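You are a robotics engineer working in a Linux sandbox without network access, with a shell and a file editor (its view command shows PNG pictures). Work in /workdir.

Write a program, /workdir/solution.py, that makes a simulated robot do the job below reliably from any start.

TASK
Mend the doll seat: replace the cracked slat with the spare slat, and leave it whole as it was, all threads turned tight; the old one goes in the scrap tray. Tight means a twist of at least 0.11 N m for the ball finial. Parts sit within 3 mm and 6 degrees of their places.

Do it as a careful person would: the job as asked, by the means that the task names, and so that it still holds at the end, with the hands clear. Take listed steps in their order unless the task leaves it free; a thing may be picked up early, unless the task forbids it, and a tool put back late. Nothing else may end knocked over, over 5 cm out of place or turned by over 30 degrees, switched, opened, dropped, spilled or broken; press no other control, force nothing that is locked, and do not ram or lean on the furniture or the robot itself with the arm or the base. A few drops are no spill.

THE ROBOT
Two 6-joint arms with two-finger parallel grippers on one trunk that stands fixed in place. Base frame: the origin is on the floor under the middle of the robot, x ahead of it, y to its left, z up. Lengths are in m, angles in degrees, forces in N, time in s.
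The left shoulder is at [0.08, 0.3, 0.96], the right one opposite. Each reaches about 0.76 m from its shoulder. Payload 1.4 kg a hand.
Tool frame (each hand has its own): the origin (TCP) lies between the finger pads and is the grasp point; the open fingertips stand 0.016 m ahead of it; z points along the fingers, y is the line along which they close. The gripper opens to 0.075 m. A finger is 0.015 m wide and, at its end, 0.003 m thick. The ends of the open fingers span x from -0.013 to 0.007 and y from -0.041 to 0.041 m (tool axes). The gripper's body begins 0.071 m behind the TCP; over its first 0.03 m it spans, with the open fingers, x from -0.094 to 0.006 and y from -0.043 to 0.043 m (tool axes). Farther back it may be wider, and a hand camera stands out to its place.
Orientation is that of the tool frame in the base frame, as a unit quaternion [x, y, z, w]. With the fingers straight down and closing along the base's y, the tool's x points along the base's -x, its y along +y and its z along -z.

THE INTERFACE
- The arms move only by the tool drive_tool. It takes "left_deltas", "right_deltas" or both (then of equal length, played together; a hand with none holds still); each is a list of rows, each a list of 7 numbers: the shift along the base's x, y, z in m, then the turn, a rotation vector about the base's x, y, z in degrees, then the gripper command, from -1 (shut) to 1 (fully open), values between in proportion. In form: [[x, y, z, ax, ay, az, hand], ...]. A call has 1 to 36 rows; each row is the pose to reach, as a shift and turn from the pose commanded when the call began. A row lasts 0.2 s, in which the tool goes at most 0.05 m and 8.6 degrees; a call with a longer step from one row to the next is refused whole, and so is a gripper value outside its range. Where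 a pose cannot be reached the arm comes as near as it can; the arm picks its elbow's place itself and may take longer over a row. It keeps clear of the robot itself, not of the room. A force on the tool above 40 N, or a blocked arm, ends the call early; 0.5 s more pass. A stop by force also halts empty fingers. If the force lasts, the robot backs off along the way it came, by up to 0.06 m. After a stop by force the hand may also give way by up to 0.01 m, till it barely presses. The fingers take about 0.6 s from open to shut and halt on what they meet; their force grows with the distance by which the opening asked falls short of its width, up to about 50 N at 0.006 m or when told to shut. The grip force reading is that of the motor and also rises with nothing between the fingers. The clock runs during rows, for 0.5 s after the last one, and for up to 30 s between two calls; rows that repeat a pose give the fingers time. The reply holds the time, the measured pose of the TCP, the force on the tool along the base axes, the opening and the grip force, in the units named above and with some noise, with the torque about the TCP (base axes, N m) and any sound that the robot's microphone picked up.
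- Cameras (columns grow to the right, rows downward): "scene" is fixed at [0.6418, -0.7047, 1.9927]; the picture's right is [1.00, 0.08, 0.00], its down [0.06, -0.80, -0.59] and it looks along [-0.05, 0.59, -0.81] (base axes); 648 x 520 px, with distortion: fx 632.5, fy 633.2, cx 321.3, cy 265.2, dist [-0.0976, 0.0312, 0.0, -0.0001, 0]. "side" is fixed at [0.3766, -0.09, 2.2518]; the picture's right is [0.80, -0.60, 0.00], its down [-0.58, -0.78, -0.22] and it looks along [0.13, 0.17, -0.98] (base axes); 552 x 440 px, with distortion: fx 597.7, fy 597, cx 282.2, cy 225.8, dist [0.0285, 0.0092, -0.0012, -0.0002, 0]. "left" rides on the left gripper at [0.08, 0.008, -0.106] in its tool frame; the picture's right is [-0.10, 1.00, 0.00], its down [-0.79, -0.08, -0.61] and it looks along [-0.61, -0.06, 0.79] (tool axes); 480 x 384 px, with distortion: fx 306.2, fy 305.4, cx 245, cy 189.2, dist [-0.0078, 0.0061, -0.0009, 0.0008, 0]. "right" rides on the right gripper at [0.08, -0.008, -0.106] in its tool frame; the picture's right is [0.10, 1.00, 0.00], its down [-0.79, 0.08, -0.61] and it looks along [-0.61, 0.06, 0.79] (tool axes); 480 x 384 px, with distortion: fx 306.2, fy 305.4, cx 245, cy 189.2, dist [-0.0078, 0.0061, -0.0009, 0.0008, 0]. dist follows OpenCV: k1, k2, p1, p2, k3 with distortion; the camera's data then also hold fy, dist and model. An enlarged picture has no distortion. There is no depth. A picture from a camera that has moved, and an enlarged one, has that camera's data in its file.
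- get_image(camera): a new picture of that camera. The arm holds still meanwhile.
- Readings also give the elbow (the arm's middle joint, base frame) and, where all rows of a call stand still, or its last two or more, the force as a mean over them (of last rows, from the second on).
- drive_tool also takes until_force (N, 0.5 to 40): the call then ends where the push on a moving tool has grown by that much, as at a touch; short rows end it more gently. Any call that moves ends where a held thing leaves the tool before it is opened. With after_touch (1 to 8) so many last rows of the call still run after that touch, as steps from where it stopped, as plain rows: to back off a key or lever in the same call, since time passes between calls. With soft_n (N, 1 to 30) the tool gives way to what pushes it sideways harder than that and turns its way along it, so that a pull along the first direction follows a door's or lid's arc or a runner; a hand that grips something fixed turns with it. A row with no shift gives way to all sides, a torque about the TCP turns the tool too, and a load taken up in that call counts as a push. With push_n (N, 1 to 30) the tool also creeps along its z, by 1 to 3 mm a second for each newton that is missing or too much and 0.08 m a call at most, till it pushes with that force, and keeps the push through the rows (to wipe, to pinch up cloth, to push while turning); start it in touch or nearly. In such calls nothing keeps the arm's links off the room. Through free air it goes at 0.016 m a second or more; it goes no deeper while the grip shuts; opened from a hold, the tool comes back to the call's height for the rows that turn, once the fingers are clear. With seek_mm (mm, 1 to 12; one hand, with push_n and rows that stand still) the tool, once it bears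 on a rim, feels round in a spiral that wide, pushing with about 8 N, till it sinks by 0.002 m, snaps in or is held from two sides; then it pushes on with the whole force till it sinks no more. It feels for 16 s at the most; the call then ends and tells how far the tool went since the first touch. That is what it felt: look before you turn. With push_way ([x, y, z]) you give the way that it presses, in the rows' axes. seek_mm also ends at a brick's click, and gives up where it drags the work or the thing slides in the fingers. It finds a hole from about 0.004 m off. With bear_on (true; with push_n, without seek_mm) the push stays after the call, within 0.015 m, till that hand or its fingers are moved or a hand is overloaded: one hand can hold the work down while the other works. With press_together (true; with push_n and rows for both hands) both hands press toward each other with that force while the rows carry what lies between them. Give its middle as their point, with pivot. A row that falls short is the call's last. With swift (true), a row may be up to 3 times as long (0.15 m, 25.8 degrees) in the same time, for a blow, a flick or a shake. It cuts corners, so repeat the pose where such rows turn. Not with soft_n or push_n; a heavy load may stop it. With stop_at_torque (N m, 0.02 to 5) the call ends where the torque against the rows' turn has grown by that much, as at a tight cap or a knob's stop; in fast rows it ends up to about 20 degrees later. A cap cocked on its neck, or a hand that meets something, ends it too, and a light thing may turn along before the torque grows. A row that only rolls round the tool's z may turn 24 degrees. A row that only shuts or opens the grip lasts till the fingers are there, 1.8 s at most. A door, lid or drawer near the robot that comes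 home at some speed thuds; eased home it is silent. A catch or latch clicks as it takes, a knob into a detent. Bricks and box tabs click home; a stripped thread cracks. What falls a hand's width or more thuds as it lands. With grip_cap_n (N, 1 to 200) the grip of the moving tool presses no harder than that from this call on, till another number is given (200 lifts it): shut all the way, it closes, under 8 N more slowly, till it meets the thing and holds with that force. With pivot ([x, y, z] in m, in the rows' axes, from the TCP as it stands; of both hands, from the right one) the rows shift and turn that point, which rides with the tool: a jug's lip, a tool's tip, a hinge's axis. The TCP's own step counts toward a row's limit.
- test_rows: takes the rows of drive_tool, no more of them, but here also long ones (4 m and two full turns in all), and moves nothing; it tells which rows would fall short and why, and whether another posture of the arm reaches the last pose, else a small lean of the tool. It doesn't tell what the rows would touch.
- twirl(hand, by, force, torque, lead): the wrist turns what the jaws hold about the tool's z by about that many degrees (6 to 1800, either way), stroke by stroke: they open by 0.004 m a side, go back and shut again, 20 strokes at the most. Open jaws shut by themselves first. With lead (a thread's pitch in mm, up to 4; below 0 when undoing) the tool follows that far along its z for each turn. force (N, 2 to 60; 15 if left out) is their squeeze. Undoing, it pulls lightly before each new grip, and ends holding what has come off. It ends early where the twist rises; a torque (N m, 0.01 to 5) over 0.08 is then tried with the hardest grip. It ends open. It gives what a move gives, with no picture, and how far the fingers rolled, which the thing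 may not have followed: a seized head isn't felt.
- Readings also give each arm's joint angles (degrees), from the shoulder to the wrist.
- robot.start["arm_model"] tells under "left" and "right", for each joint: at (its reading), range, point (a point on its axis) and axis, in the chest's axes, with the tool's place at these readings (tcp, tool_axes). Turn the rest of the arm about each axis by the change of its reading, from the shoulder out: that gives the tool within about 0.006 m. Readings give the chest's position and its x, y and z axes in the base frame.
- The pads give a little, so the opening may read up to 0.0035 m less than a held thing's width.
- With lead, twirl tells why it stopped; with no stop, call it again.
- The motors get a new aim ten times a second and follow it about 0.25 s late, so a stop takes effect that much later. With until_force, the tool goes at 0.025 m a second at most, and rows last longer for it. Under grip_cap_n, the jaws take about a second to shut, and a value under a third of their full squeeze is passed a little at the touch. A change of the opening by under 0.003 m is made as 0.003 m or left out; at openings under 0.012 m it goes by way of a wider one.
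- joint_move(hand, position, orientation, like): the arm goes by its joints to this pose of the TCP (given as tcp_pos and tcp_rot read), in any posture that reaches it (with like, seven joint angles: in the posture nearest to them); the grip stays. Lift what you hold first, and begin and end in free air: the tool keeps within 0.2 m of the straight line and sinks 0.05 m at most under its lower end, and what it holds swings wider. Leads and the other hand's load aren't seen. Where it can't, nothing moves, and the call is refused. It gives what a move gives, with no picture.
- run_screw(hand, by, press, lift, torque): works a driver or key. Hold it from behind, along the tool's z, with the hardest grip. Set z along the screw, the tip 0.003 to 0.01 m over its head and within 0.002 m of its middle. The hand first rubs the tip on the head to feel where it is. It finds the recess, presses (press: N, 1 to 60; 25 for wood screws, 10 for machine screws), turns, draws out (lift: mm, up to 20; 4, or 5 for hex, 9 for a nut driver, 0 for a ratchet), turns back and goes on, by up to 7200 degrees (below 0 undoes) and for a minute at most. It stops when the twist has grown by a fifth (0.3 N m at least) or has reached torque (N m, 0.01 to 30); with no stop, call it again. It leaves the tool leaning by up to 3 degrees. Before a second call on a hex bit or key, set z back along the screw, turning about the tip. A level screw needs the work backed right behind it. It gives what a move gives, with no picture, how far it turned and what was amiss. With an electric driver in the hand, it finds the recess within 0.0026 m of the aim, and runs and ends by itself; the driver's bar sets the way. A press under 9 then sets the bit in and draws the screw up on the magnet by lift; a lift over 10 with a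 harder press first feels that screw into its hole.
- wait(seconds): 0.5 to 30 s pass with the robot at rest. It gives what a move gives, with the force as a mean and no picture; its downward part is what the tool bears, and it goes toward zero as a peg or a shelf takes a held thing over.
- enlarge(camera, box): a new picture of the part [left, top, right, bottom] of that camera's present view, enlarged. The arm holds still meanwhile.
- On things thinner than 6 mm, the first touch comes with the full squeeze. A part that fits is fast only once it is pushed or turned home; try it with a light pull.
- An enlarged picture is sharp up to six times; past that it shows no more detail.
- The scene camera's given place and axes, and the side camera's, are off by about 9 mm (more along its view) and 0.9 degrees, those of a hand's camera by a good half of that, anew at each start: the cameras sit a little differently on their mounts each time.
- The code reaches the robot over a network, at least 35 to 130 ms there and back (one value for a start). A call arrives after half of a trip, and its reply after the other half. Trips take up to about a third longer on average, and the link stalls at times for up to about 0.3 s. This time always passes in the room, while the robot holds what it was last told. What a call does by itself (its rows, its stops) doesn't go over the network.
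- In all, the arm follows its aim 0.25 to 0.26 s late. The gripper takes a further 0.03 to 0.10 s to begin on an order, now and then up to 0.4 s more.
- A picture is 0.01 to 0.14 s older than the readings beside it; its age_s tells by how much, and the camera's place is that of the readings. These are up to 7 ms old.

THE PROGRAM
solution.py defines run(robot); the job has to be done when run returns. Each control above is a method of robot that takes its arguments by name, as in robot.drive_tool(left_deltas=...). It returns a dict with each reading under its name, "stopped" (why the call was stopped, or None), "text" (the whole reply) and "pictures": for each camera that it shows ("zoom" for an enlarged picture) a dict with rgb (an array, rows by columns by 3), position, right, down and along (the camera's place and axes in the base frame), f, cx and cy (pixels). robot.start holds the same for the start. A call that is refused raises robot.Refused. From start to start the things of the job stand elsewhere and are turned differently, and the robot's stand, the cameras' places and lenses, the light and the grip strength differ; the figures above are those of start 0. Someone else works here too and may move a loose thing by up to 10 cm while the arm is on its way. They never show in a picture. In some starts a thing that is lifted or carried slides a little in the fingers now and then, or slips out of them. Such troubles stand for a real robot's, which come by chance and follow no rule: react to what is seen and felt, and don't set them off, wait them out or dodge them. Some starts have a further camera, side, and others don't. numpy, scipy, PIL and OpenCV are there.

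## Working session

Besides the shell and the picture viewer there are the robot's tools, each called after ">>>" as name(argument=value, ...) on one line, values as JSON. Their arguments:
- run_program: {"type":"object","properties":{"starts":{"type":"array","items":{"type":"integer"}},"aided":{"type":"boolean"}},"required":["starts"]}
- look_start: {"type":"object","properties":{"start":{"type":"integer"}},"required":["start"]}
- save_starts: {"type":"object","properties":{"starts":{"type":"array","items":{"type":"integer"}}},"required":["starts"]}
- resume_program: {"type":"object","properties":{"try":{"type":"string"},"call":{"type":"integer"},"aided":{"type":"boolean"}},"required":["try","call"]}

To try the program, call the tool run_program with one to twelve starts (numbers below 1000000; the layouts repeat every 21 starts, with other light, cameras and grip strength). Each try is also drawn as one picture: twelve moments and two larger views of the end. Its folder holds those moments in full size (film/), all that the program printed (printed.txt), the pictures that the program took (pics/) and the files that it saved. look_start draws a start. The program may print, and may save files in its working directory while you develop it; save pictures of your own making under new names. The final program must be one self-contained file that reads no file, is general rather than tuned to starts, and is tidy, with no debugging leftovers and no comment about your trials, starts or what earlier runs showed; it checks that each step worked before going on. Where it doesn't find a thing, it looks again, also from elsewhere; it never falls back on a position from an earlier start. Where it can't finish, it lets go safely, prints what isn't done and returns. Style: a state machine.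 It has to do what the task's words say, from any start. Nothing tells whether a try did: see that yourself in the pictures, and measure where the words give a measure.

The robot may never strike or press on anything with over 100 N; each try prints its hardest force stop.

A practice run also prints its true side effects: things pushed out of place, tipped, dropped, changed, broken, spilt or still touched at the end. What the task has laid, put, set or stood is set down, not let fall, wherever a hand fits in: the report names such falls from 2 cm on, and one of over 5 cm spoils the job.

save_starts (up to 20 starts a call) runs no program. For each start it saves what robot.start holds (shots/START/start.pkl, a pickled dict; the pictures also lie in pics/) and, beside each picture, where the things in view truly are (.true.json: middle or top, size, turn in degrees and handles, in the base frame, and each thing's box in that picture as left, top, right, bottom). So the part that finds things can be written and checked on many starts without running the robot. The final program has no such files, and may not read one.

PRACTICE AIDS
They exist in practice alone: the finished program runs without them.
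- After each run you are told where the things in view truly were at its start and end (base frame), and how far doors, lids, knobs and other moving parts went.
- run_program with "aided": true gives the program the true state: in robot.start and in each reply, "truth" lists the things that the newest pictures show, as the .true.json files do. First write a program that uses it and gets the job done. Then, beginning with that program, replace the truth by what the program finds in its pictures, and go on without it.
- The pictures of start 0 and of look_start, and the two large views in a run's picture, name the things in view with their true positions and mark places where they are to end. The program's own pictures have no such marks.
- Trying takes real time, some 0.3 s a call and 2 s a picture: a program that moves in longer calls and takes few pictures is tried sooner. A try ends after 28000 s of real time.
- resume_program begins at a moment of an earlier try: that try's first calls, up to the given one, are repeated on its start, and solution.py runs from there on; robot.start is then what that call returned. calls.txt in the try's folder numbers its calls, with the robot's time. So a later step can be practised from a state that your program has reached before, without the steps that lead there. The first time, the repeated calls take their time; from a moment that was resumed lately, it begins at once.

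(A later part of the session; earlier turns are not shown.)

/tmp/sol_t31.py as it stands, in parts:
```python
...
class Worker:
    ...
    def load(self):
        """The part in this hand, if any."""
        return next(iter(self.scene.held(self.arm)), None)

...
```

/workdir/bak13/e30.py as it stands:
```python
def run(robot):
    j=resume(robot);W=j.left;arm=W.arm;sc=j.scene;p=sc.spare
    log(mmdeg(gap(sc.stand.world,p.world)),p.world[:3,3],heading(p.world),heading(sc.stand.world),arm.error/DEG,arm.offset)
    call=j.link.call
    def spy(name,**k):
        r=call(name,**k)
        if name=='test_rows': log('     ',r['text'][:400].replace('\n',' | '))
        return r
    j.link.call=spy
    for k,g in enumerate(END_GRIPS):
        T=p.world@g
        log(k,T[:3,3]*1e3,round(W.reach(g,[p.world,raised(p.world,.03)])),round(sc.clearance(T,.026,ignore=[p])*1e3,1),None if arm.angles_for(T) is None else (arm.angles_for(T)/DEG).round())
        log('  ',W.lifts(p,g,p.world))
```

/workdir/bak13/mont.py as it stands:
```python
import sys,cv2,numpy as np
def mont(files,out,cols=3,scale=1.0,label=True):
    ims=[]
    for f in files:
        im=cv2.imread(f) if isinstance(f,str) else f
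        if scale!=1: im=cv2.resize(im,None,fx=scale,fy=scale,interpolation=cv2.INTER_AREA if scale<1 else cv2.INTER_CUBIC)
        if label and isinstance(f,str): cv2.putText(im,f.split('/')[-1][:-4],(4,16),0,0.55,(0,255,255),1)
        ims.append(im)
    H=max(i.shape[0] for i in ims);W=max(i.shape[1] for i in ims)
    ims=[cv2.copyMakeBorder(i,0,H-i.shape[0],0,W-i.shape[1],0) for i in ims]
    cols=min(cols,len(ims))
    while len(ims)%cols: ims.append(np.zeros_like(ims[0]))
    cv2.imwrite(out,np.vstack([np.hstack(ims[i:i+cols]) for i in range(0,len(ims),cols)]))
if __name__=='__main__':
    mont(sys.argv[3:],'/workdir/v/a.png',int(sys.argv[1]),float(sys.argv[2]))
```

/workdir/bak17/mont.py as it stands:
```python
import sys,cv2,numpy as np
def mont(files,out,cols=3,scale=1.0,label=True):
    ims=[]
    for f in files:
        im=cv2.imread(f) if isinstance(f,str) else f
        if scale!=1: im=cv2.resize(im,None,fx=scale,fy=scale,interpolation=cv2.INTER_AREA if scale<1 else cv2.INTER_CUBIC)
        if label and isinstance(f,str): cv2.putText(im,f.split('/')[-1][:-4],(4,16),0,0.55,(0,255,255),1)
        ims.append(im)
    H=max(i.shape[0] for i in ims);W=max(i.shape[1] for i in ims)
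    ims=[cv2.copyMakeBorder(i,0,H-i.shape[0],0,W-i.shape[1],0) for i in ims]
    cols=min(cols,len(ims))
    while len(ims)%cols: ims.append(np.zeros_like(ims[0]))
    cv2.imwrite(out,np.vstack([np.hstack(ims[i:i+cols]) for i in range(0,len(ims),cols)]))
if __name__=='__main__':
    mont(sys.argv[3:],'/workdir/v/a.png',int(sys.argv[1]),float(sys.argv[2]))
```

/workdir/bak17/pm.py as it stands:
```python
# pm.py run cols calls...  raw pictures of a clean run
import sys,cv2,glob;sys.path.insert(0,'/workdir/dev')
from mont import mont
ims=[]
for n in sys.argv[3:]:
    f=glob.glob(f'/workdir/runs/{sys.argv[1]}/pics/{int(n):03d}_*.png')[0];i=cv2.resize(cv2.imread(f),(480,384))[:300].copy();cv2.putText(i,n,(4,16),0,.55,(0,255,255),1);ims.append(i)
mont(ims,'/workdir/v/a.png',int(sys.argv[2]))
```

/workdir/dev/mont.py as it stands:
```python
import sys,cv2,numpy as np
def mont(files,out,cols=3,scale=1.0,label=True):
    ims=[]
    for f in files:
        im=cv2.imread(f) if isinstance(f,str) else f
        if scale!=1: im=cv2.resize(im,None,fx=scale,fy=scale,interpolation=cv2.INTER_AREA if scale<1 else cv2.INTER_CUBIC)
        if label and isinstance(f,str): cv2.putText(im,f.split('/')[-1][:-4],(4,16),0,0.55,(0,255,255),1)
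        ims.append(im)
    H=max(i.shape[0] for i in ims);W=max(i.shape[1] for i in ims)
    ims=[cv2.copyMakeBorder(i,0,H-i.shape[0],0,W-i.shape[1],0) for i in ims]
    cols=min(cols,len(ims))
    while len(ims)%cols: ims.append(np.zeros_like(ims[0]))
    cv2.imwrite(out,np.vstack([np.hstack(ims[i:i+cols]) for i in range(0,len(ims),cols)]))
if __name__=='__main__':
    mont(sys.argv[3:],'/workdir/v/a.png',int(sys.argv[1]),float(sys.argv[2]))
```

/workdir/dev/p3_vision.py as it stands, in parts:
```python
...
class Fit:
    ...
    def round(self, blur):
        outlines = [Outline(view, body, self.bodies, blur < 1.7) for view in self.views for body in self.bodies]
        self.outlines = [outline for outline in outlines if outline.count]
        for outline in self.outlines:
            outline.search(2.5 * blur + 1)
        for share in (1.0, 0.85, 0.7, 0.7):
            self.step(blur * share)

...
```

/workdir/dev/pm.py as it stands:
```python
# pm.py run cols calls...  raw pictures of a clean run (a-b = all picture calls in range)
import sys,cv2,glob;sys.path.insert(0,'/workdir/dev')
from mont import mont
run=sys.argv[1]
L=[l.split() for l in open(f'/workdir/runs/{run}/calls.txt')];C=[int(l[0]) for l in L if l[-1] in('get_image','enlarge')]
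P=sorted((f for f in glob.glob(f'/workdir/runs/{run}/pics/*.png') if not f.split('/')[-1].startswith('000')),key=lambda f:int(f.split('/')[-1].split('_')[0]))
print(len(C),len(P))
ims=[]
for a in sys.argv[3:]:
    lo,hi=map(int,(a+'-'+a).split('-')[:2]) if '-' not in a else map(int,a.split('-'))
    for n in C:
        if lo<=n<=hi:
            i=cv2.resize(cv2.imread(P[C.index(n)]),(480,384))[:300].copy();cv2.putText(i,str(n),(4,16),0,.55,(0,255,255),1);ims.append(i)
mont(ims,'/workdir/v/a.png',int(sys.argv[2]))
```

View /workdir/v/a.png

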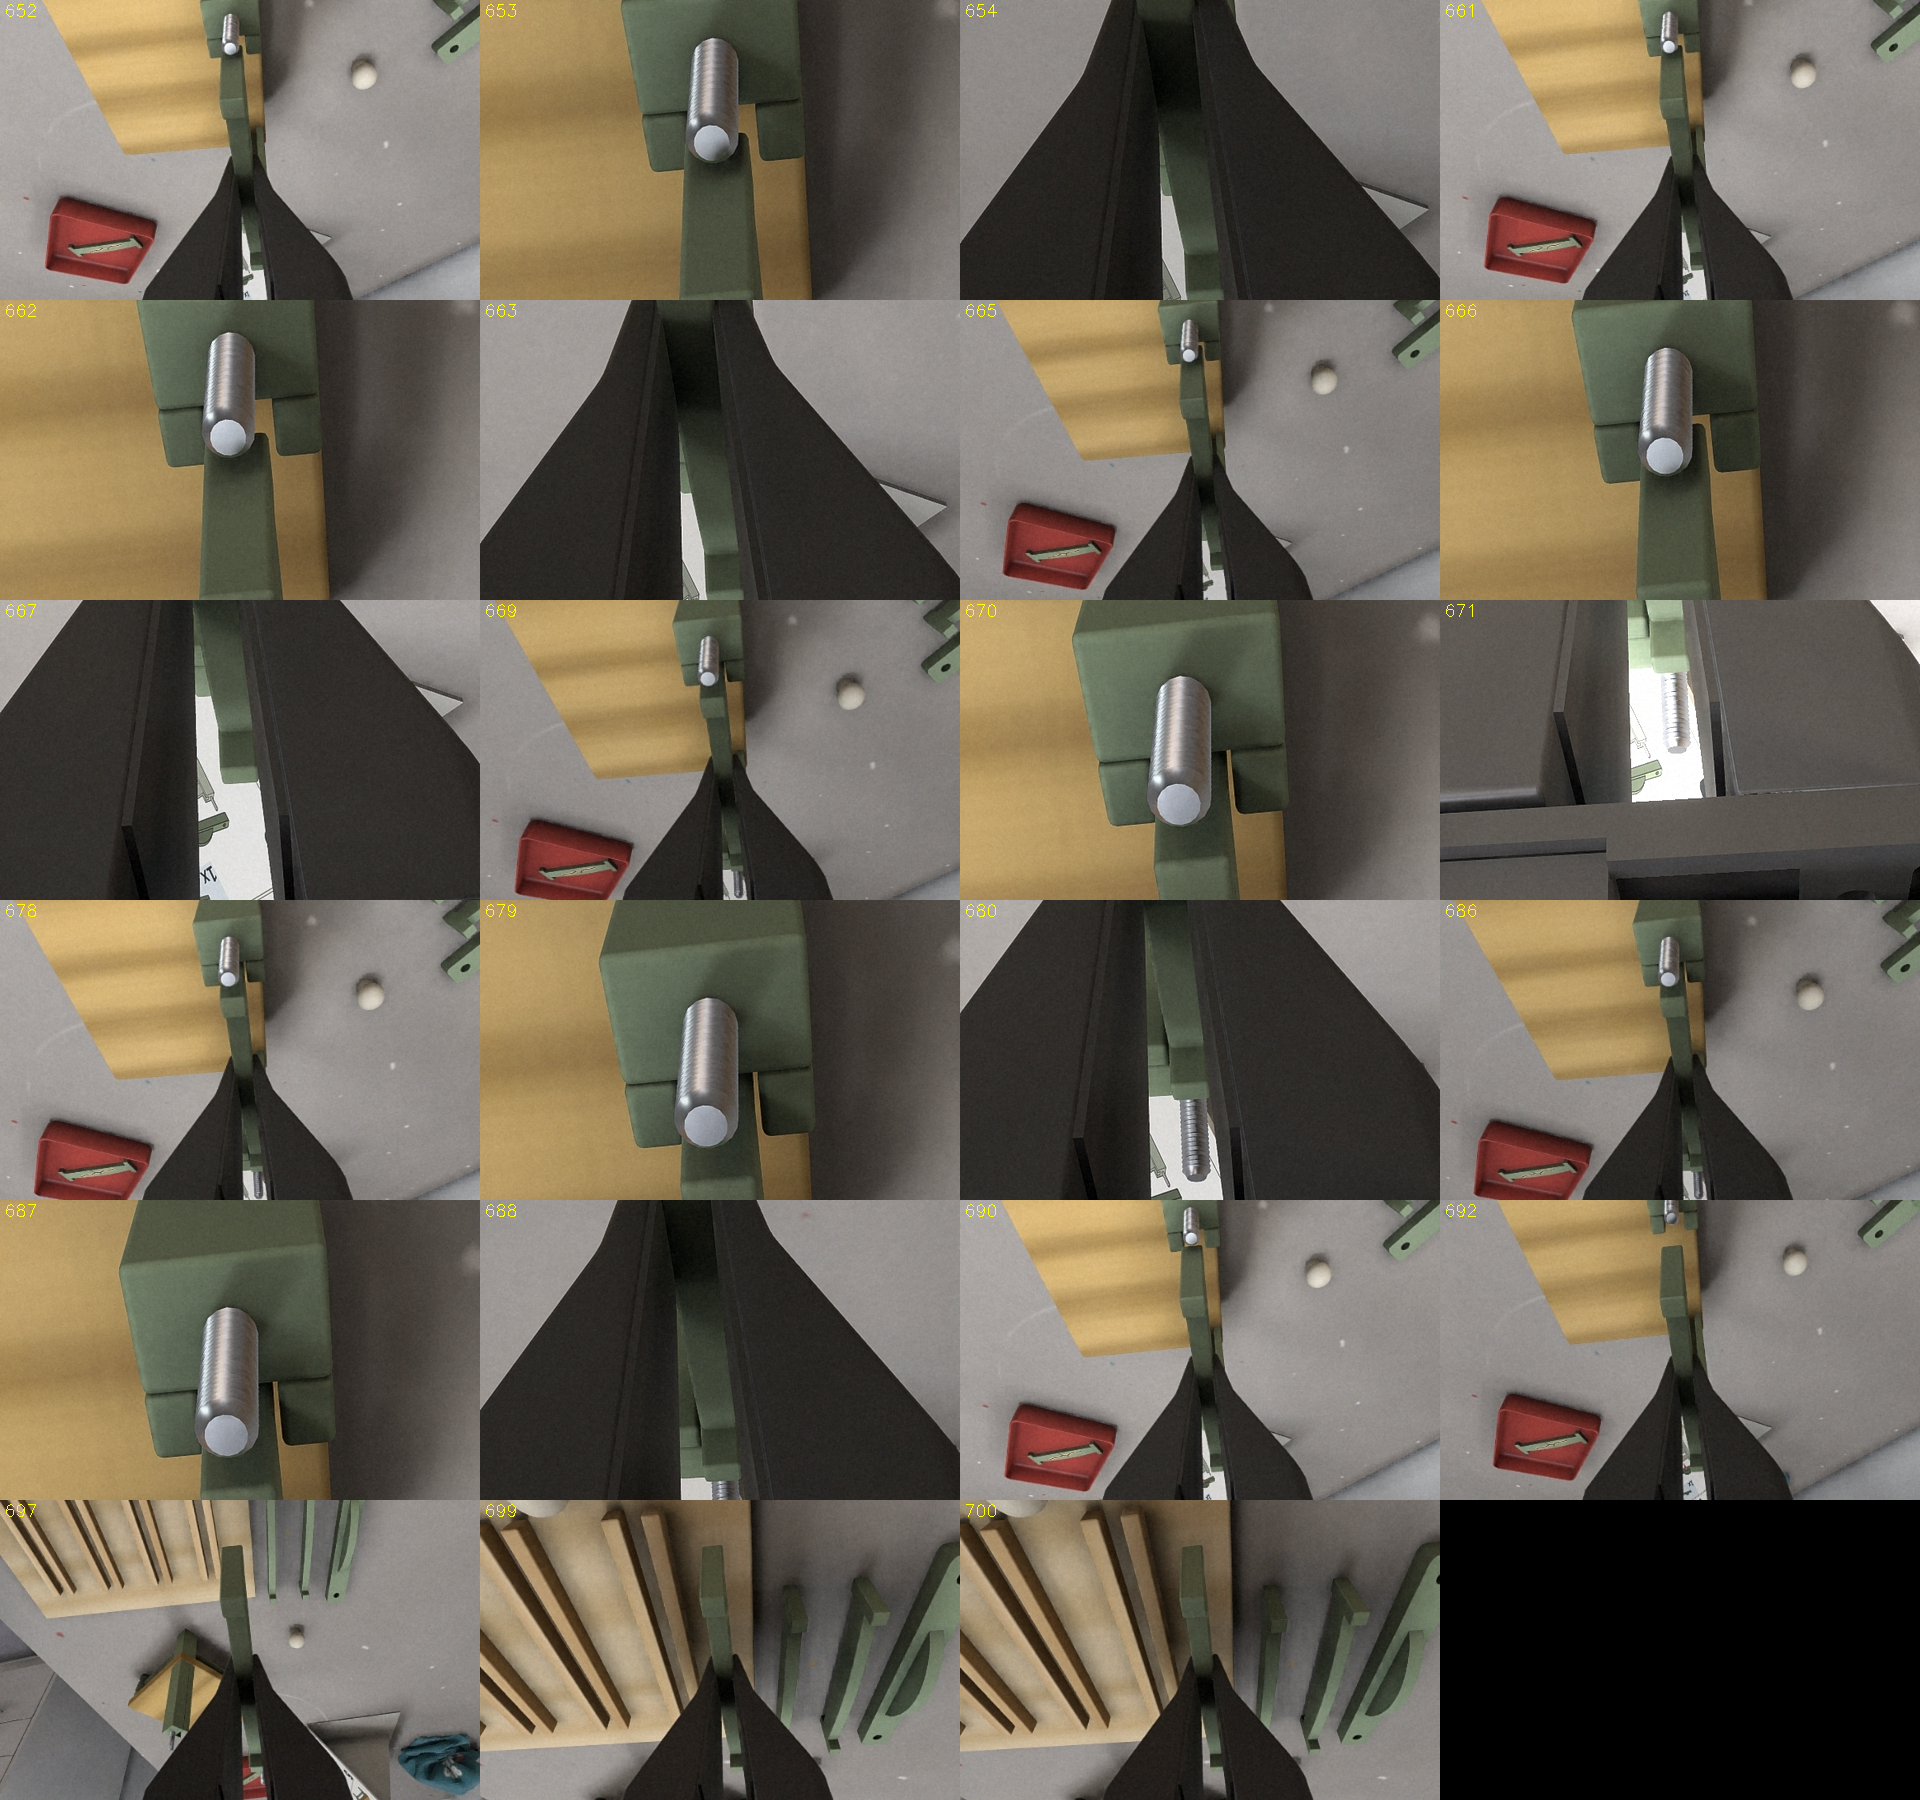

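```bash
cd /workdir/runs; ls 073_start81 | grep -v -E "jpg|pkl" | tr '\n' ' '; for s in 81 82 84; do echo "== $s"; grep -E "TROUBLE|STEP|DROP|truth .*90\)|fetch by|find " 073_start$s/log.txt 2>/dev/null | cut -c1-190 | tail -32; done; cat ../dev/e30.py
```

```text
calls.txt film film.png log.txt pics printed.txt solution.py == 81
51 find slat stand 74 103 1 [230. 298. 720.] 0 -46
51 find seat 168 189 1 [382. 138. 720.] 0 19
51 find scrap tray 96 141 1 [ 603. -114.  720.] 0 125
51 find spare slat 123 128 5 [207. 280. 729.] 2 132
DROP ('park middle slat', 1, 0.6642731511133118) middle slat [349. 133. 950.] [  0. 168.  29.]
TROUBLE 812.0 park Trouble('the left arm was stopped: the held thing left the tool (injected)') ['park', 'set_down', 'travel', 'fly', 'go']
      truth ('back sl', 373, 302, 733, -73.0, 90)
910 find middle slat 44 111 7 [365. 138. 798.] 13 21
910 find middle slat 166 183 7 [359. 297. 732.] 88 108
910 fetch by left [  32.    -16.58   14.59    0.   -140.87  112.05]
TROUBLE 966.8 hand_over Trouble('the hands find no way to pass the middle slat') ['hand_over', 'meeting']
TROUBLE 980.8 hand_over Trouble('the hands find no way to pass the middle slat') ['hand_over', 'meeting']
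TROUBLE 992.0 hand_over Trouble('the hands find no way to pass the middle slat') ['hand_over', 'meeting']
TROUBLE 1002.9 hand_over Trouble('the hands find no way to pass the middle slat') ['hand_over', 'meeting']
TROUBLE 1014.0 hand_over Trouble('the hands find no way to pass the middle slat') ['hand_over', 'meeting']
TROUBLE 1032.4 park Trouble('there is no room for the middle slat') ['park']
== 82
54 find slat stand 121 127 1 [242. 456. 720.] 0 -64
54 find seat 141 154 1 [500. 362. 720.] 0 12
54 find scrap tray 99 144 1 [616.  -8. 720.] 0 -46
54 find spare slat 89 96 5 [216. 442. 728.] 1 117
DROP ('park middle slat', 1, 0.568763230888925) middle slat [485. 368. 948.] [-58.  77.  26.]
TROUBLE 899.2 park Trouble('the left arm was stopped: the held thing left the tool (injected)') ['park', 'set_down', 'travel', 'fly', 'go']
      truth ('back sl', 462, 450, 724, -47.0, 90) ('back sl', 457, 524, 731, -62.0, 61)
1002 find middle slat 21 193 10 [507. 368. 842.] 2 11
1002 find middle slat 297 303 10 [450. 437. 724.] 90 133
1002 fetch by left [-43.04 -12.76  18.3   85.58 -32.85 -32.85]
1323 fetch by left [ 22.    -0.    32.5   23.49  -0.   178.46]
1498 fetch by left [-22.   0.  29.   0. -15.   0.]
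1601 fetch by left [-22.   0.  29.   0. -15.   0.]
TROUBLE 1606.6 fetch Missing('the top slat is not to be seen') ['fetch', 'take', 'close_on', 'travel', 'look', 'look']
      truth ('back sl', 457, 524, 731, -62.0, 61) ('cracked', 616, -24, 728, 129.0, 90)
1709 find top slat 90 93 10 [502. 372. 819.] 0 11
1709 find top slat 167 177 9 [447. 519. 720.] 43 -62
1709 fetch by left [-32.   -16.58  22.01  77.    -0.     0.  ]
TROUBLE 1792.8 fetch Trouble('the left hand does not get where it should') ['fetch', 'take', 'close_on', 'align']
TROUBLE 1809.1 fetch Trouble('the top slat is out of reach') ['fetch']
TROUBLE 1821.8 fetch Trouble('the top slat is out of reach') ['fetch']
TROUBLE 1834.3 fetch Trouble('the top slat is out of reach') ['fetch']
== 84
51 find slat stand 113 133 1 [236. 358. 720.] 0 117
51 find seat 187 199 1 [488. 277. 720.] 0 31
51 find scrap tray 115 146 1 [694. -95. 720.] 0 -41
51 find spare slat 122 125 5 [209. 345. 729.] 0 117
DROP ('park middle slat', 1, 0.6943160220207925) middle slat [470. 272. 949.] [-79. 116.  25.]
TROUBLE 839.3 park Trouble('the left arm was stopped: the held thing left the tool (injected)') ['park', 'set_down', 'travel', 'fly', 'go']
939 find middle slat 78 97 9 [489. 286. 785.] 0 38
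939 find middle slat 180 184 8 [424. 375. 720.] 2 147
1094 fetch by left [40.  0. 32.  0.  0.  0.]
TROUBLE 1118.1 park Trouble('there is no room for the spare slat') ['park']
TROUBLE 1127.1 park Trouble('there is no room for the spare slat') ['park']
TROUBLE 1134.4 park Trouble('there is no room for the spare slat') ['park']
TROUBLE 1141.5 park Trouble('there is no room for the spare slat') ['park']
TROUBLE 1148.8 park Trouble('there is no room for the spare slat') ['park']
TROUBLE 1163.0 park Trouble('there is no room for the spare slat') ['park']
class Forced(Exception): pass
BAD={};FORCE=[False];SKIP=[False]
_note=note
def note(*a):
    _note(*a)
    if a[0]=='rigid' and FORCE[0]: FORCE[0]=False;raise Forced()
_enter,_slide,_stop=Worker.enter,Worker.slide_home,stop_here
def enter(self,part,home):
    k=part.kind;lead=k.lead;mode=BAD.pop(part.name,None)
    if mode:
        k.lead=lead@shift(.062)@turn(z=2.4)@shift(-.062);FORCE[0]=True;SKIP[0]=mode=='letgo';log('BAD ENTRY',mode)
    try: _enter(self,part,home)
    except Forced: pass
    finally: k.lead=lead;FORCE[0]=False
def slide(self,part,home):
    if SKIP[0]: SKIP[0]=False;return self.let_go(part,self.scene.put_home)
    _slide(self,part,home)
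def stop_here(job,step):
    if SHORT and job.cracked and job.cracked.status==SCRAPPED and job.scene.rail.at_home and not job.upset:
        job.left.face_seat(0);log('END',*[(t['name'][:7],round(t['centre'][2]*1e3),t['tilt']) for t in job.link.robot.truth if 'centre' in t]);print('rail home');return True
    return _stop(job,step)
Worker.enter,Worker.slide_home=enter,slide
SHORT=True;PLAN=None
def run(robot):
    if PLAN is None and not CP:
        r=np.random.default_rng(int(abs(sum(robot.start['pictures']['scene']['position']))*1e5))
        o=["park top rail","park top slat","park top rail","fit spare slat","fit top slat","fit top rail","park middle slat"]
        DROPS.append((o[r.integers(len(o))],1,float(r.uniform(.35,.9))))
        print(DROPS,BAD)
    drive(robot)
```

```bash
cd /workdir/dev; cat > pos.py <<'E'
import glob,json,sys
run=sys.argv[1]
L=[l.split() for l in open(f'/workdir/runs/{run}/calls.txt')];C=[int(l[0]) for l in L if l[-1] in('get_image','enlarge')]
P=sorted((f for f in glob.glob(f'/workdir/runs/{run}/pics/*.png') if not f.split('/')[-1].startswith('000')),key=lambda f:int(f.split('/')[-1].split('_')[0]))
o=[]
for n,f in zip(C,P):
    if int(sys.argv[2])<n<int(sys.argv[3]) and 'zoom' not in f:
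        d=json.load(open(f[:-3]+'json'));o.append(f"{n}:{round(d['position'][1]*100)},{round(d['position'][2]*1e2)}")
print(' '.join(o))
E
python3 pos.py 074_start95 980 1400
```

```text
984:28,102 988:28,100 992:28,100 995:28,103 998:8,103 999:8,103 1005:39,102 1007:38,83 1018:48,108 1021:57,113 1024:45,114 1027:25,113 1030:14,112 1033:34,112 1036:44,112 1039:58,115 1042:32,112 1045:7,114 1048:16,112 1051:17,112 1057:-25,109 1060:-15,109 1063:-21,109 1066:-14,109 1069:-28,109 1077:49,84 1082:27,83 1087:38,83 1093:35,110 1095:35,89 1102:35,90 1104:35,89 1111:35,88 1113:35,86 1120:35,87 1127:35,87 1139:47,108 1142:57,113 1145:45,113 1148:25,113 1151:14,112 1154:34,112 1157:44,112 1160:58,115 1163:32,112 1166:7,113 1169:16,112 1172:17,112 1178:-25,109 1181:-15,109 1184:-21,109 1187:-14,109 1190:-28,109 1198:48,84 1203:27,83 1208:38,83 1219:47,108 1222:57,113 1225:45,114 1228:25,113 1231:14,112 1234:34,112 1237:44,112 1240:58,115 1243:32,112 1246:7,114 1249:16,112 1252:17,112 1258:-25,109 1261:-15,109 1264:-21,109 1267:-13,109 1270:-28,110 1278:48,83 1283:27,83 1288:38,83 1296:38,101 1298:38,81 1300:39,80 1304:39,80 1306:39,78 1313:39,78 1315:39,78 1317:39,80 1323:36,110 1325:37,92 1326:37,92 1329:38,89 1333:38,89 1336:38,92 1341:35,102 1343:34,82 1345:35,81 1347:35,79 1354:35,79 1356:35,79 1358:35,82 1362:4,101 1364:5,98 1365:5,98 1370:5,97 1387:4,97 1391:23,97 1392:23,97 1394:23,97 1398:5,98
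```

```bash
cd /workdir/dev; python3 pm.py 074_start95 4 1005-1007 1077-1127 1198-1208 1288 1296 1315-1317 1333-1336 1343 1356
```

```text
546 546
```

View /workdir/v/a.png

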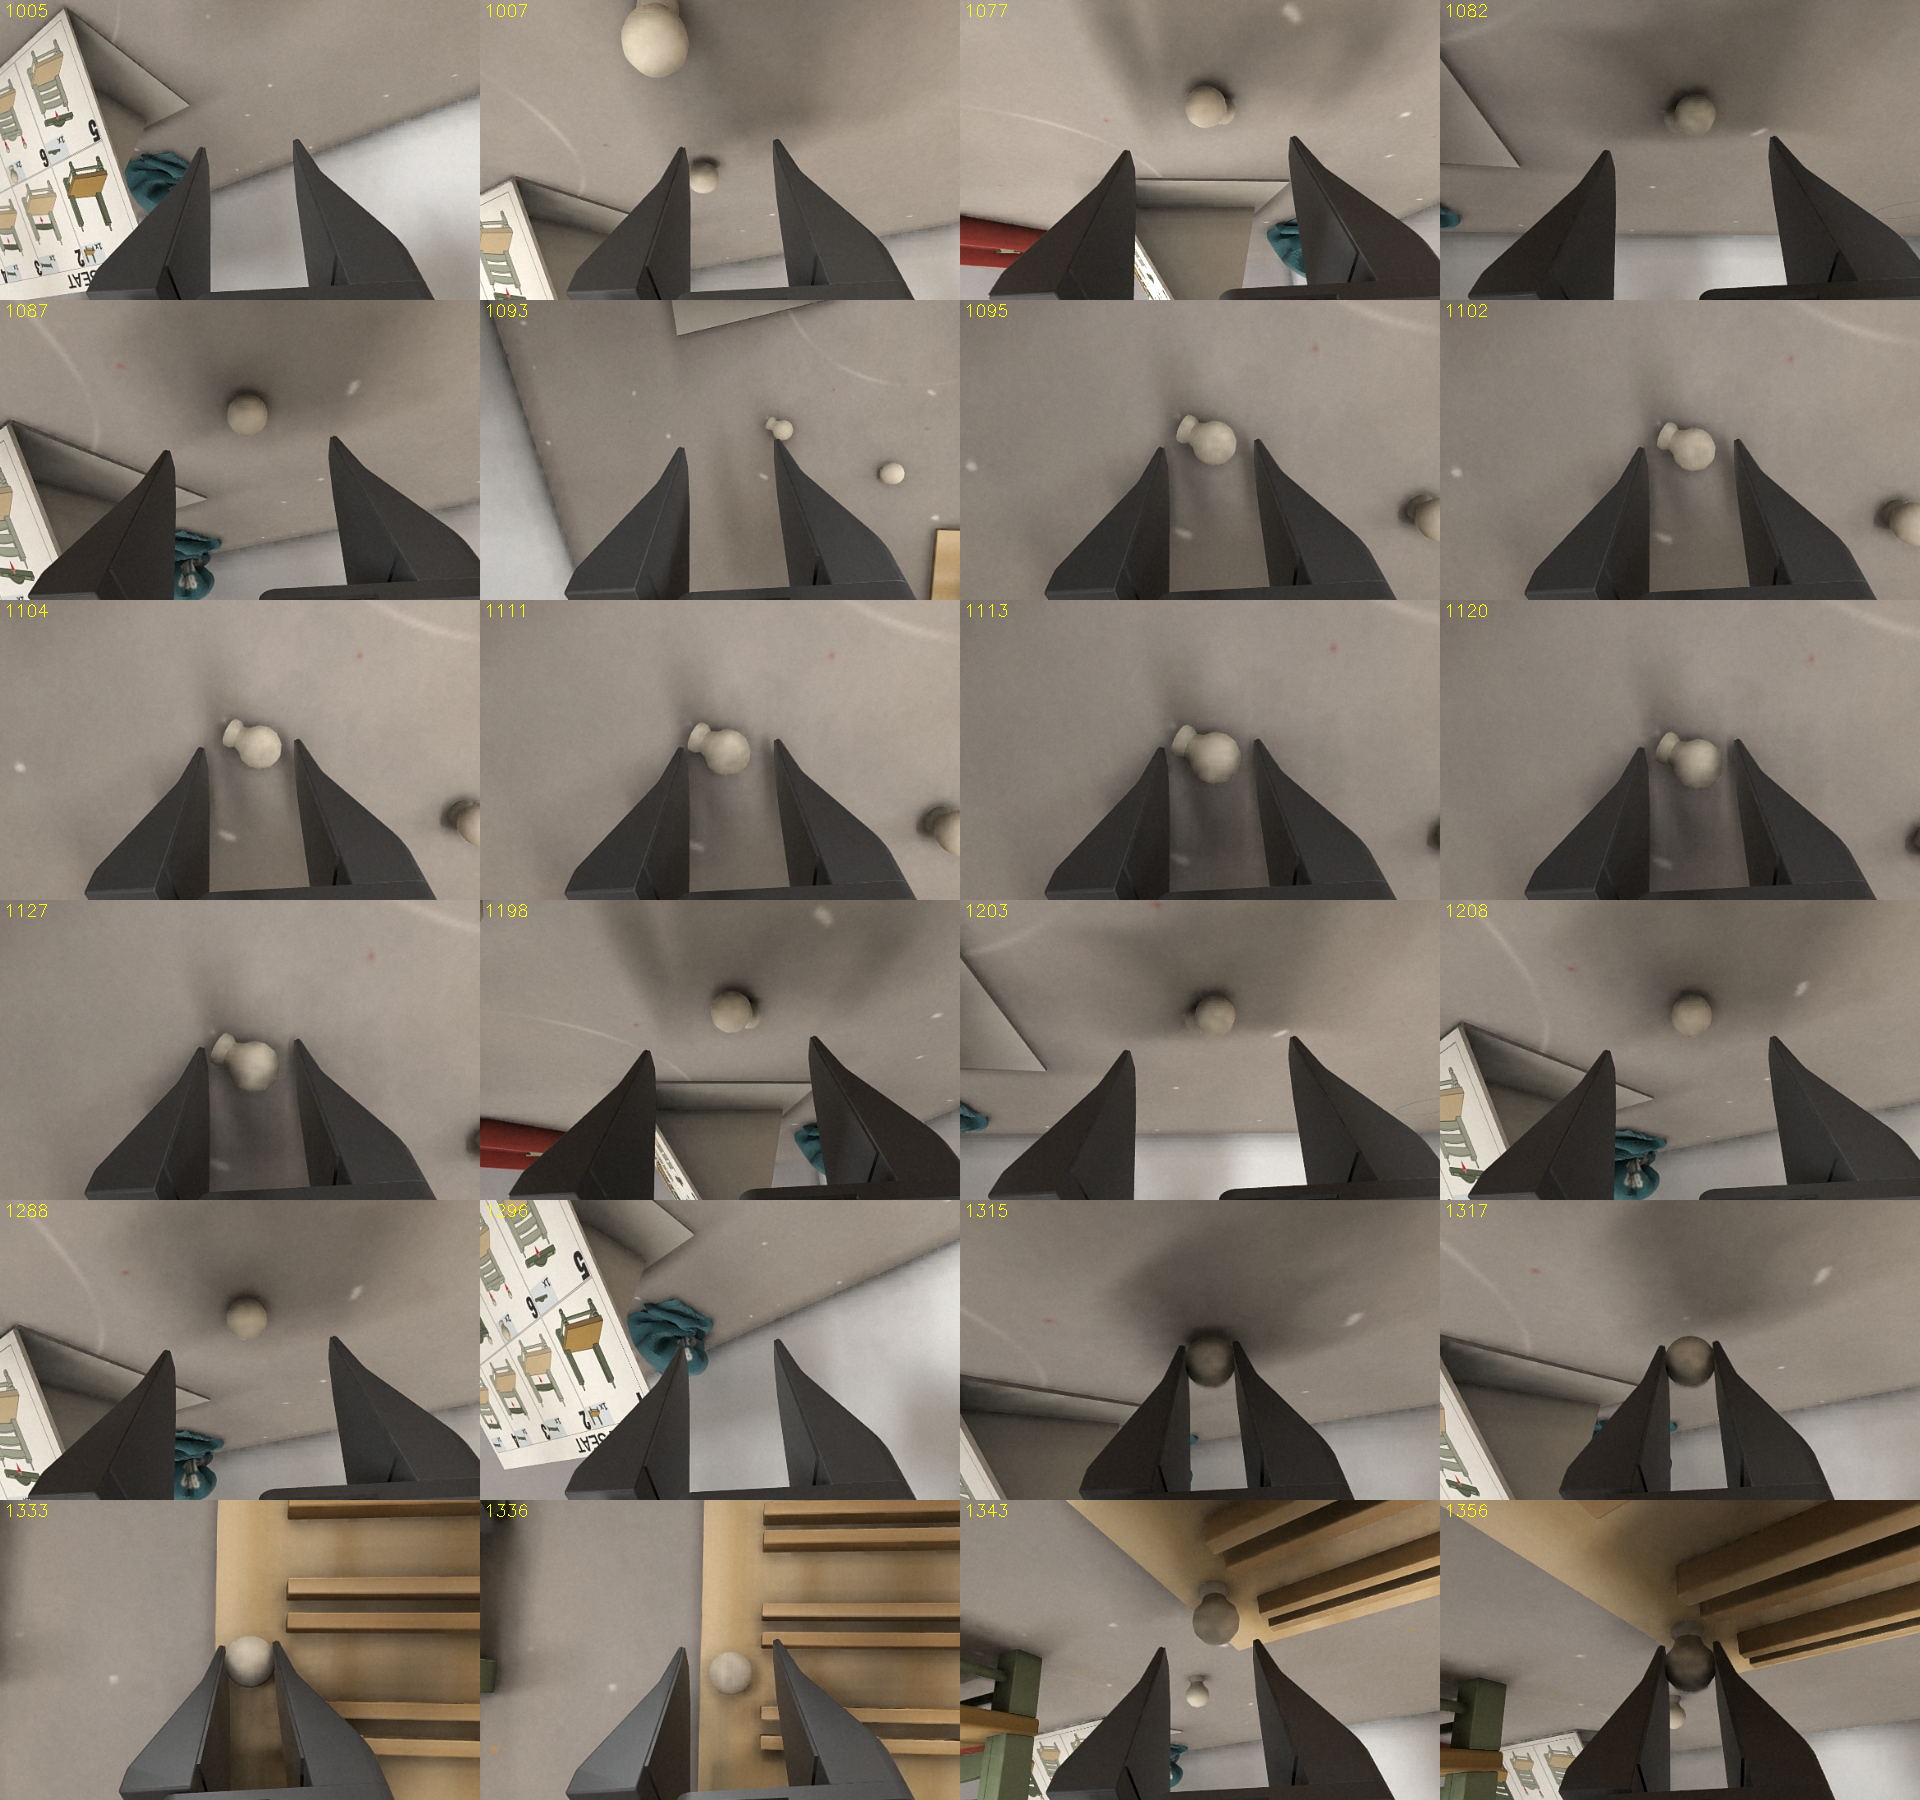

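```bash
cd /workdir/dev; ls -t e*.py | head -12 | tr '\n' ' '; cat xdev.py; for f in e26 e27 e28 e29; do echo "## $f"; head -c 1500 $f.py; done
```

```text
e30.py e36.py e35.py e34.py e33.py e32.py e31.py e27.py e26.py ed.py e29.py e28.py import pickle,io,base64,time,traceback
np.set_printoptions(precision=2,suppress=True,linewidth=200)
def mmdeg(e): return np.r_[e[:3]*1e3,e[3:]/DEG].round(2)
NOW=[0];SHOT=[0];DRAW=[True];PROF={}
def log(*a):
    with open('log.txt','a') as f: print(*a,file=f)
def note(*a): log(f'{NOW[0]:.0f}',*a)
def show(fit,scene,arm):
    SHOT[0]+=1;n=arm.link.robot.n
    if DRAW[0]:
        ims=[cv2.resize(draw(fit,v,1),(480,384)) for v in fit.views];cv2.imwrite(f'f{n:04d}.jpg',np.hstack(ims))
    names=[('seat',scene.seat),('stand',scene.stand),('tray',scene.tray)]+[(p.name.replace(' ','')[:6],p) for p in scene.parts]
    S=[(k,*fit.support(b)) for k,b in names]
    log(f'      look#{n}',(arm.error/DEG).round(1),'seat',(scene.seat.world[:2,3]*1e3).round(),round(heading(scene.seat.world)),' '.join(f'{k}:{a}/{b}' for k,a,b in S if b))
def rep(tag,a): log(tag,NOW[0],a.side,(a.tool[:3,3]*1e3).round(1),'F',a.reading('force'),'M',a.reading('moment'),'op',a.opening,a.reading('grasp_force'))
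def keep(name,arm,box=None):
    p=arm.link.picture(arm.side,box)
    pickle.dump(dict(pic=dict(p),tool=arm.tool,mount=arm.mount,opening=arm.opening,neutral=arm.neutral,read={k:v for k,v in arm.link.readings.items() if k not in('pictures','text')}),open(name+'.pkl','wb'))
    cv2.imwrite(name+'.png',p['rgb'][...,::-1])
def szoom(link,name,P,half=54,cam='scene'):
    p=link.robot.get_image(camera=cam)['pictures'][cam]
    L=carry(inverse(camera_pose(p)),P);u,v=L[:2]/L[2]*p['f']+[p['cx'],p['cy']];h,w=p['rgb'].shape[:2];hv=half*h/w
    u=np.clip(u,half,w-half);v=np.clip(v,hv,h-hv);z=link.picture(cam,[u-half,v-hv,u+half,v+hv]);cv2.imwrite(name+'.png',z['rgb'][...,::-1])
def _names(): return {id(v):k for k,v in globals().items() if isinstance(v,type) and v.__module__==Body.__module__ or k in('FRAME','STAND','TRAY','SLATS','RAILS','FINIALS')}
class Wrap:
    def __init__(s,r,n=0): s.r=r;s.n=n;s.start=r.start;s.Refused=r.Refused;s.truth=[];s.seen=[]
    def __getattr__(s,k):
        def f(**a):
            s.n+=1;t=time.time();drop=k=='drive_tool' and inject(a);r=getattr(s.r,k)(**a)
            if drop: r=dict(r,stopped='the held thing left the tool (injected)')
            e=PROF.setdefault(k,[0,0]);e[0]+=1;e[1]=round(e[1]+time.time()-t,1)
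            NOW[0]=r.get('time_s',NOW[0])
            if k=='get_image': pickle.dump((s.n,{q:v for q,v in r.items() if q not in('pictures','text')}),open('reads.pkl','ab'))
            if k=='get_image': s.truth=r.get('truth',[]);s.seen+=[t for t in s.truth if 'centre' in t]
            for key in r:
                if key not in KEYS and r[key] is not None and not key.startswith(('left_','right_')) and not any(w in key for w in('joints allow','taken','every row','times;')): log('   REPLY',s.n,key,str(r[key])[:200])
            return r
        return f
KEYS={'time_s','pictures','text','truth','chest position','chest axes'}
def checkpoint(job,tag=''):
    N=_names();rb=job.link.robot
    class P(pickle.Pickler):
        def persistent_id(s,o): return 'robot' if o is rb else N.get(id(o))
    job.link.readings={k:v for k,v in job.link.readings.items() if k!='pictures'}
    with open(f'cp_{rb.n}.pkl','wb') as f: P(f).dump(job)
    log(f'## cp {rb.n} {tag} t={job.link.readings["time_s"]}')
def restore(robot):
    rb=Wrap(robot,CP_N)
    class U(pickle.Unpickler):
        def persistent_load(s,k): return rb if k=='robot' else globals()[k]
    j=U(io.BytesIO(base64.b64decode(CP))).load();return patch(j)
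def patch(j):
    s=j.scene
    for a in s.arms: a.__dict__.setdefault('usual',(a.error,a.offset))
    for t in (s.seat,s.stand,s.tray,*s.parts):
        if not hasattr(t,'stray'): t.last_seen,t.stray=t.world[:2,3],(0.2 if j.seat_place is not None else np.inf)
    for p in s.parts:
        p.__dict__.setdefault('unsure',False);p.shape=p.kind.shape
    return j
def dumpviews(arm,shots):
    checkpoint(JOB[0],'views');pickle.dump(([(s.arm.side,s.angles,s.opening,dict(s.picture)) for s in shots],arm.link.robot.truth),open(f'views_{arm.link.robot.n}.pkl','wb'))
def tr(link,*names):
    near=np.array(link.readings['left_tcp_pos'])
    r=[(t['name'][:7],*(np.array(t['centre'])*1e3).round().astype(int).tolist(),t['yaw'],t['tilt']) for t in link.robot.truth if any(n in t['name'] for n in names) and 'centre' in t and 'stand' not in t['name'] and ('slat' not in names or np.linalg.norm(t['centre']-near)<.06 or 'frame' in t['name'])]
    if r: log('      truth',*r)


JOB=[None];STEP=['',0];DROPS=[];UNTIL=None
def inject(a):
    j=JOB[0]
    if not j or not DROPS: return False
    for w in (j.left,j.right):
        rows=a.get(w.arm.side+'_deltas')
        if rows and w.load and len(rows)>=4 and np.linalg.norm(rows[-1][:3])>.01 and rows[0][6]<-.99:
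            STEP[1]+=1
            for d in DROPS:
                if d[0] in STEP[0] and d[1]==STEP[1]:
                    DROPS.remove(d);k=min(max(1,int(len(rows)*d[2])),28);op=2*(w.arm.opening+.012)/.075-1
                    a[w.arm.side+'_deltas']=rows[:k]+[rows[k-1][:6]+[op]]*4+[rows[k-1][:6]+[-1.0]]*3
                    log('DROP',d,w.load.name,(w.arm.tool[:3,3]*1e3).round(),(np.array(rows[k-1][:3])*1e3).round());return True
    return False
def dumpshots(job,shots):
    rb=job.link.robot;T={}
    for t in rb.seen: T[(t['name'],*np.round(np.array(t['centre'])*200))]=t
    checkpoint(job,'shots')
    pickle.dump(([(s.arm.side,s.angles,s.opening,dict(s.picture)) for s in shots],list(T.values())),open(f'shots_{rb.n}.pkl','wb'))
    if job.seat_place is not None: log('      truth',*[(t['name'][:7],*(np.array(t['centre'])*1e3).round().astype(int).tolist(),t['yaw'],t['tilt']) for t in T.values() if t['centre'][2]<.8 and t['tilt']>5])
def stop_here(job,step):
    tag=step[0].__name__+' '+' '.join(getattr(a,'name','') for a in step[1:])
    if UNTIL and UNTIL in tag: return True
    JOB[0]=job;STEP[:]=tag,0;job.link.robot.seen=[];checkpoint(job,tag)
def drive(robot,until=None,job=None):
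    global UNTIL
    UNTIL=until or UNTIL
    j=job or (restore(robot) if CP else Job(Wrap(robot)))
    try: j.run()
    except Exception as e:
        log('EXC',traceback.format_exc()[-1500:]);print('EXC',repr(e)[:200])
        return None
    checkpoint(j,'end');log(PROF);return j
## e26
def run(robot): drive(robot)
## e27
def run(robot):
    j=restore(robot);w=j.left;a=w.arm;sc=j.scene;r=sc.rail;JOB[0]=j
    old=Arm.send
    def send(s,aims,**o):
        x=old(s,aims,**o)
        if w.load: log('   send',NOW[0],len(aims),'op',s.opening,s.reading('grasp_force'),x)
        return x
    Arm.send=send
    om=Worker.measure
    def measure(s,p):
        b=p.local;om(s,p);log('   in hand',mmdeg(gap(np.eye(4),inverse(b)@p.local)));tr(j.link,'rail')
    Worker.measure=measure
    Worker.clasp=lambda s,p,g,f: log("clasp",s.arm.close(f),s.arm.reading("grasp_force"))
    RAILS.grips=top_grips(*GR);RAILS.width=WD;RAILS.squeeze=SQ
    try:
        j.remove(r);tr(j.link,'rail')
        for _ in range(WATCH): j.link.call('wait',seconds=2);w.measure(r)
        j.park(r)
    except Trouble as e: log('TROUBLE',e);print(e)
## e28
def run(robot):
    j=restore(robot);L=j.left;R=j.right
    L.fly(shift(.42,.14,1.06)@fingers_down(0,20));L.arm.set_opening(.008)
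    c=carry(L.arm.tool,[-.03,0,-.05])
    for k,(ang,up) in enumerate(((90,0),(60,-20))):
        best=None
        for roll in range(0,360,15):
            cam=shift(*c)@turn(z=ang)@turn(y=90+up)@turn(z=roll)@shift(z=-.26);T=cam@inverse(R.arm.mount);r=R.arm.room(T)
            if best is None or r>best[0]: best=r,T
        log(best[0]);R.fly(best[1])
        for op in(.008,.04):
            L.arm.set_opening(op);s=R.arm.shoot()
            pickle.dump((dict(s.picture),R.arm.tool@R.arm.mount,L.arm.tool,L.arm.opening),open(f'g{k}{op}.pkl','wb'))
## e29
def run(robot):
    j=resume(robot);W=j.left;arm=W.arm;sc=j.scene;p=j.cracked
    P=carry(sc.seat.world,[0,0,.13]);observer(j,P)
    W.take(p,W.seat_grips(p,p.home)[0]);rep('closed',arm);watch(j,'w0',P,1.3)
    for k in range(1,6):
        try:
            h=sc.on_seat(p)[2,3];arm.move(W.tool_for(p,sc.seat.world@raised(p.home,h+.01-p.home[2,3])),speed=.03)
        except Trouble as e: log(e)
        W.look(blur=12.);rep('up',arm);note('out',mmdeg(gap(p.home,sc.on_seat(p))));watch(j,f'w{k}',P,1.3);j.link.picture('right');tr(j.link,'crack','frame')
```

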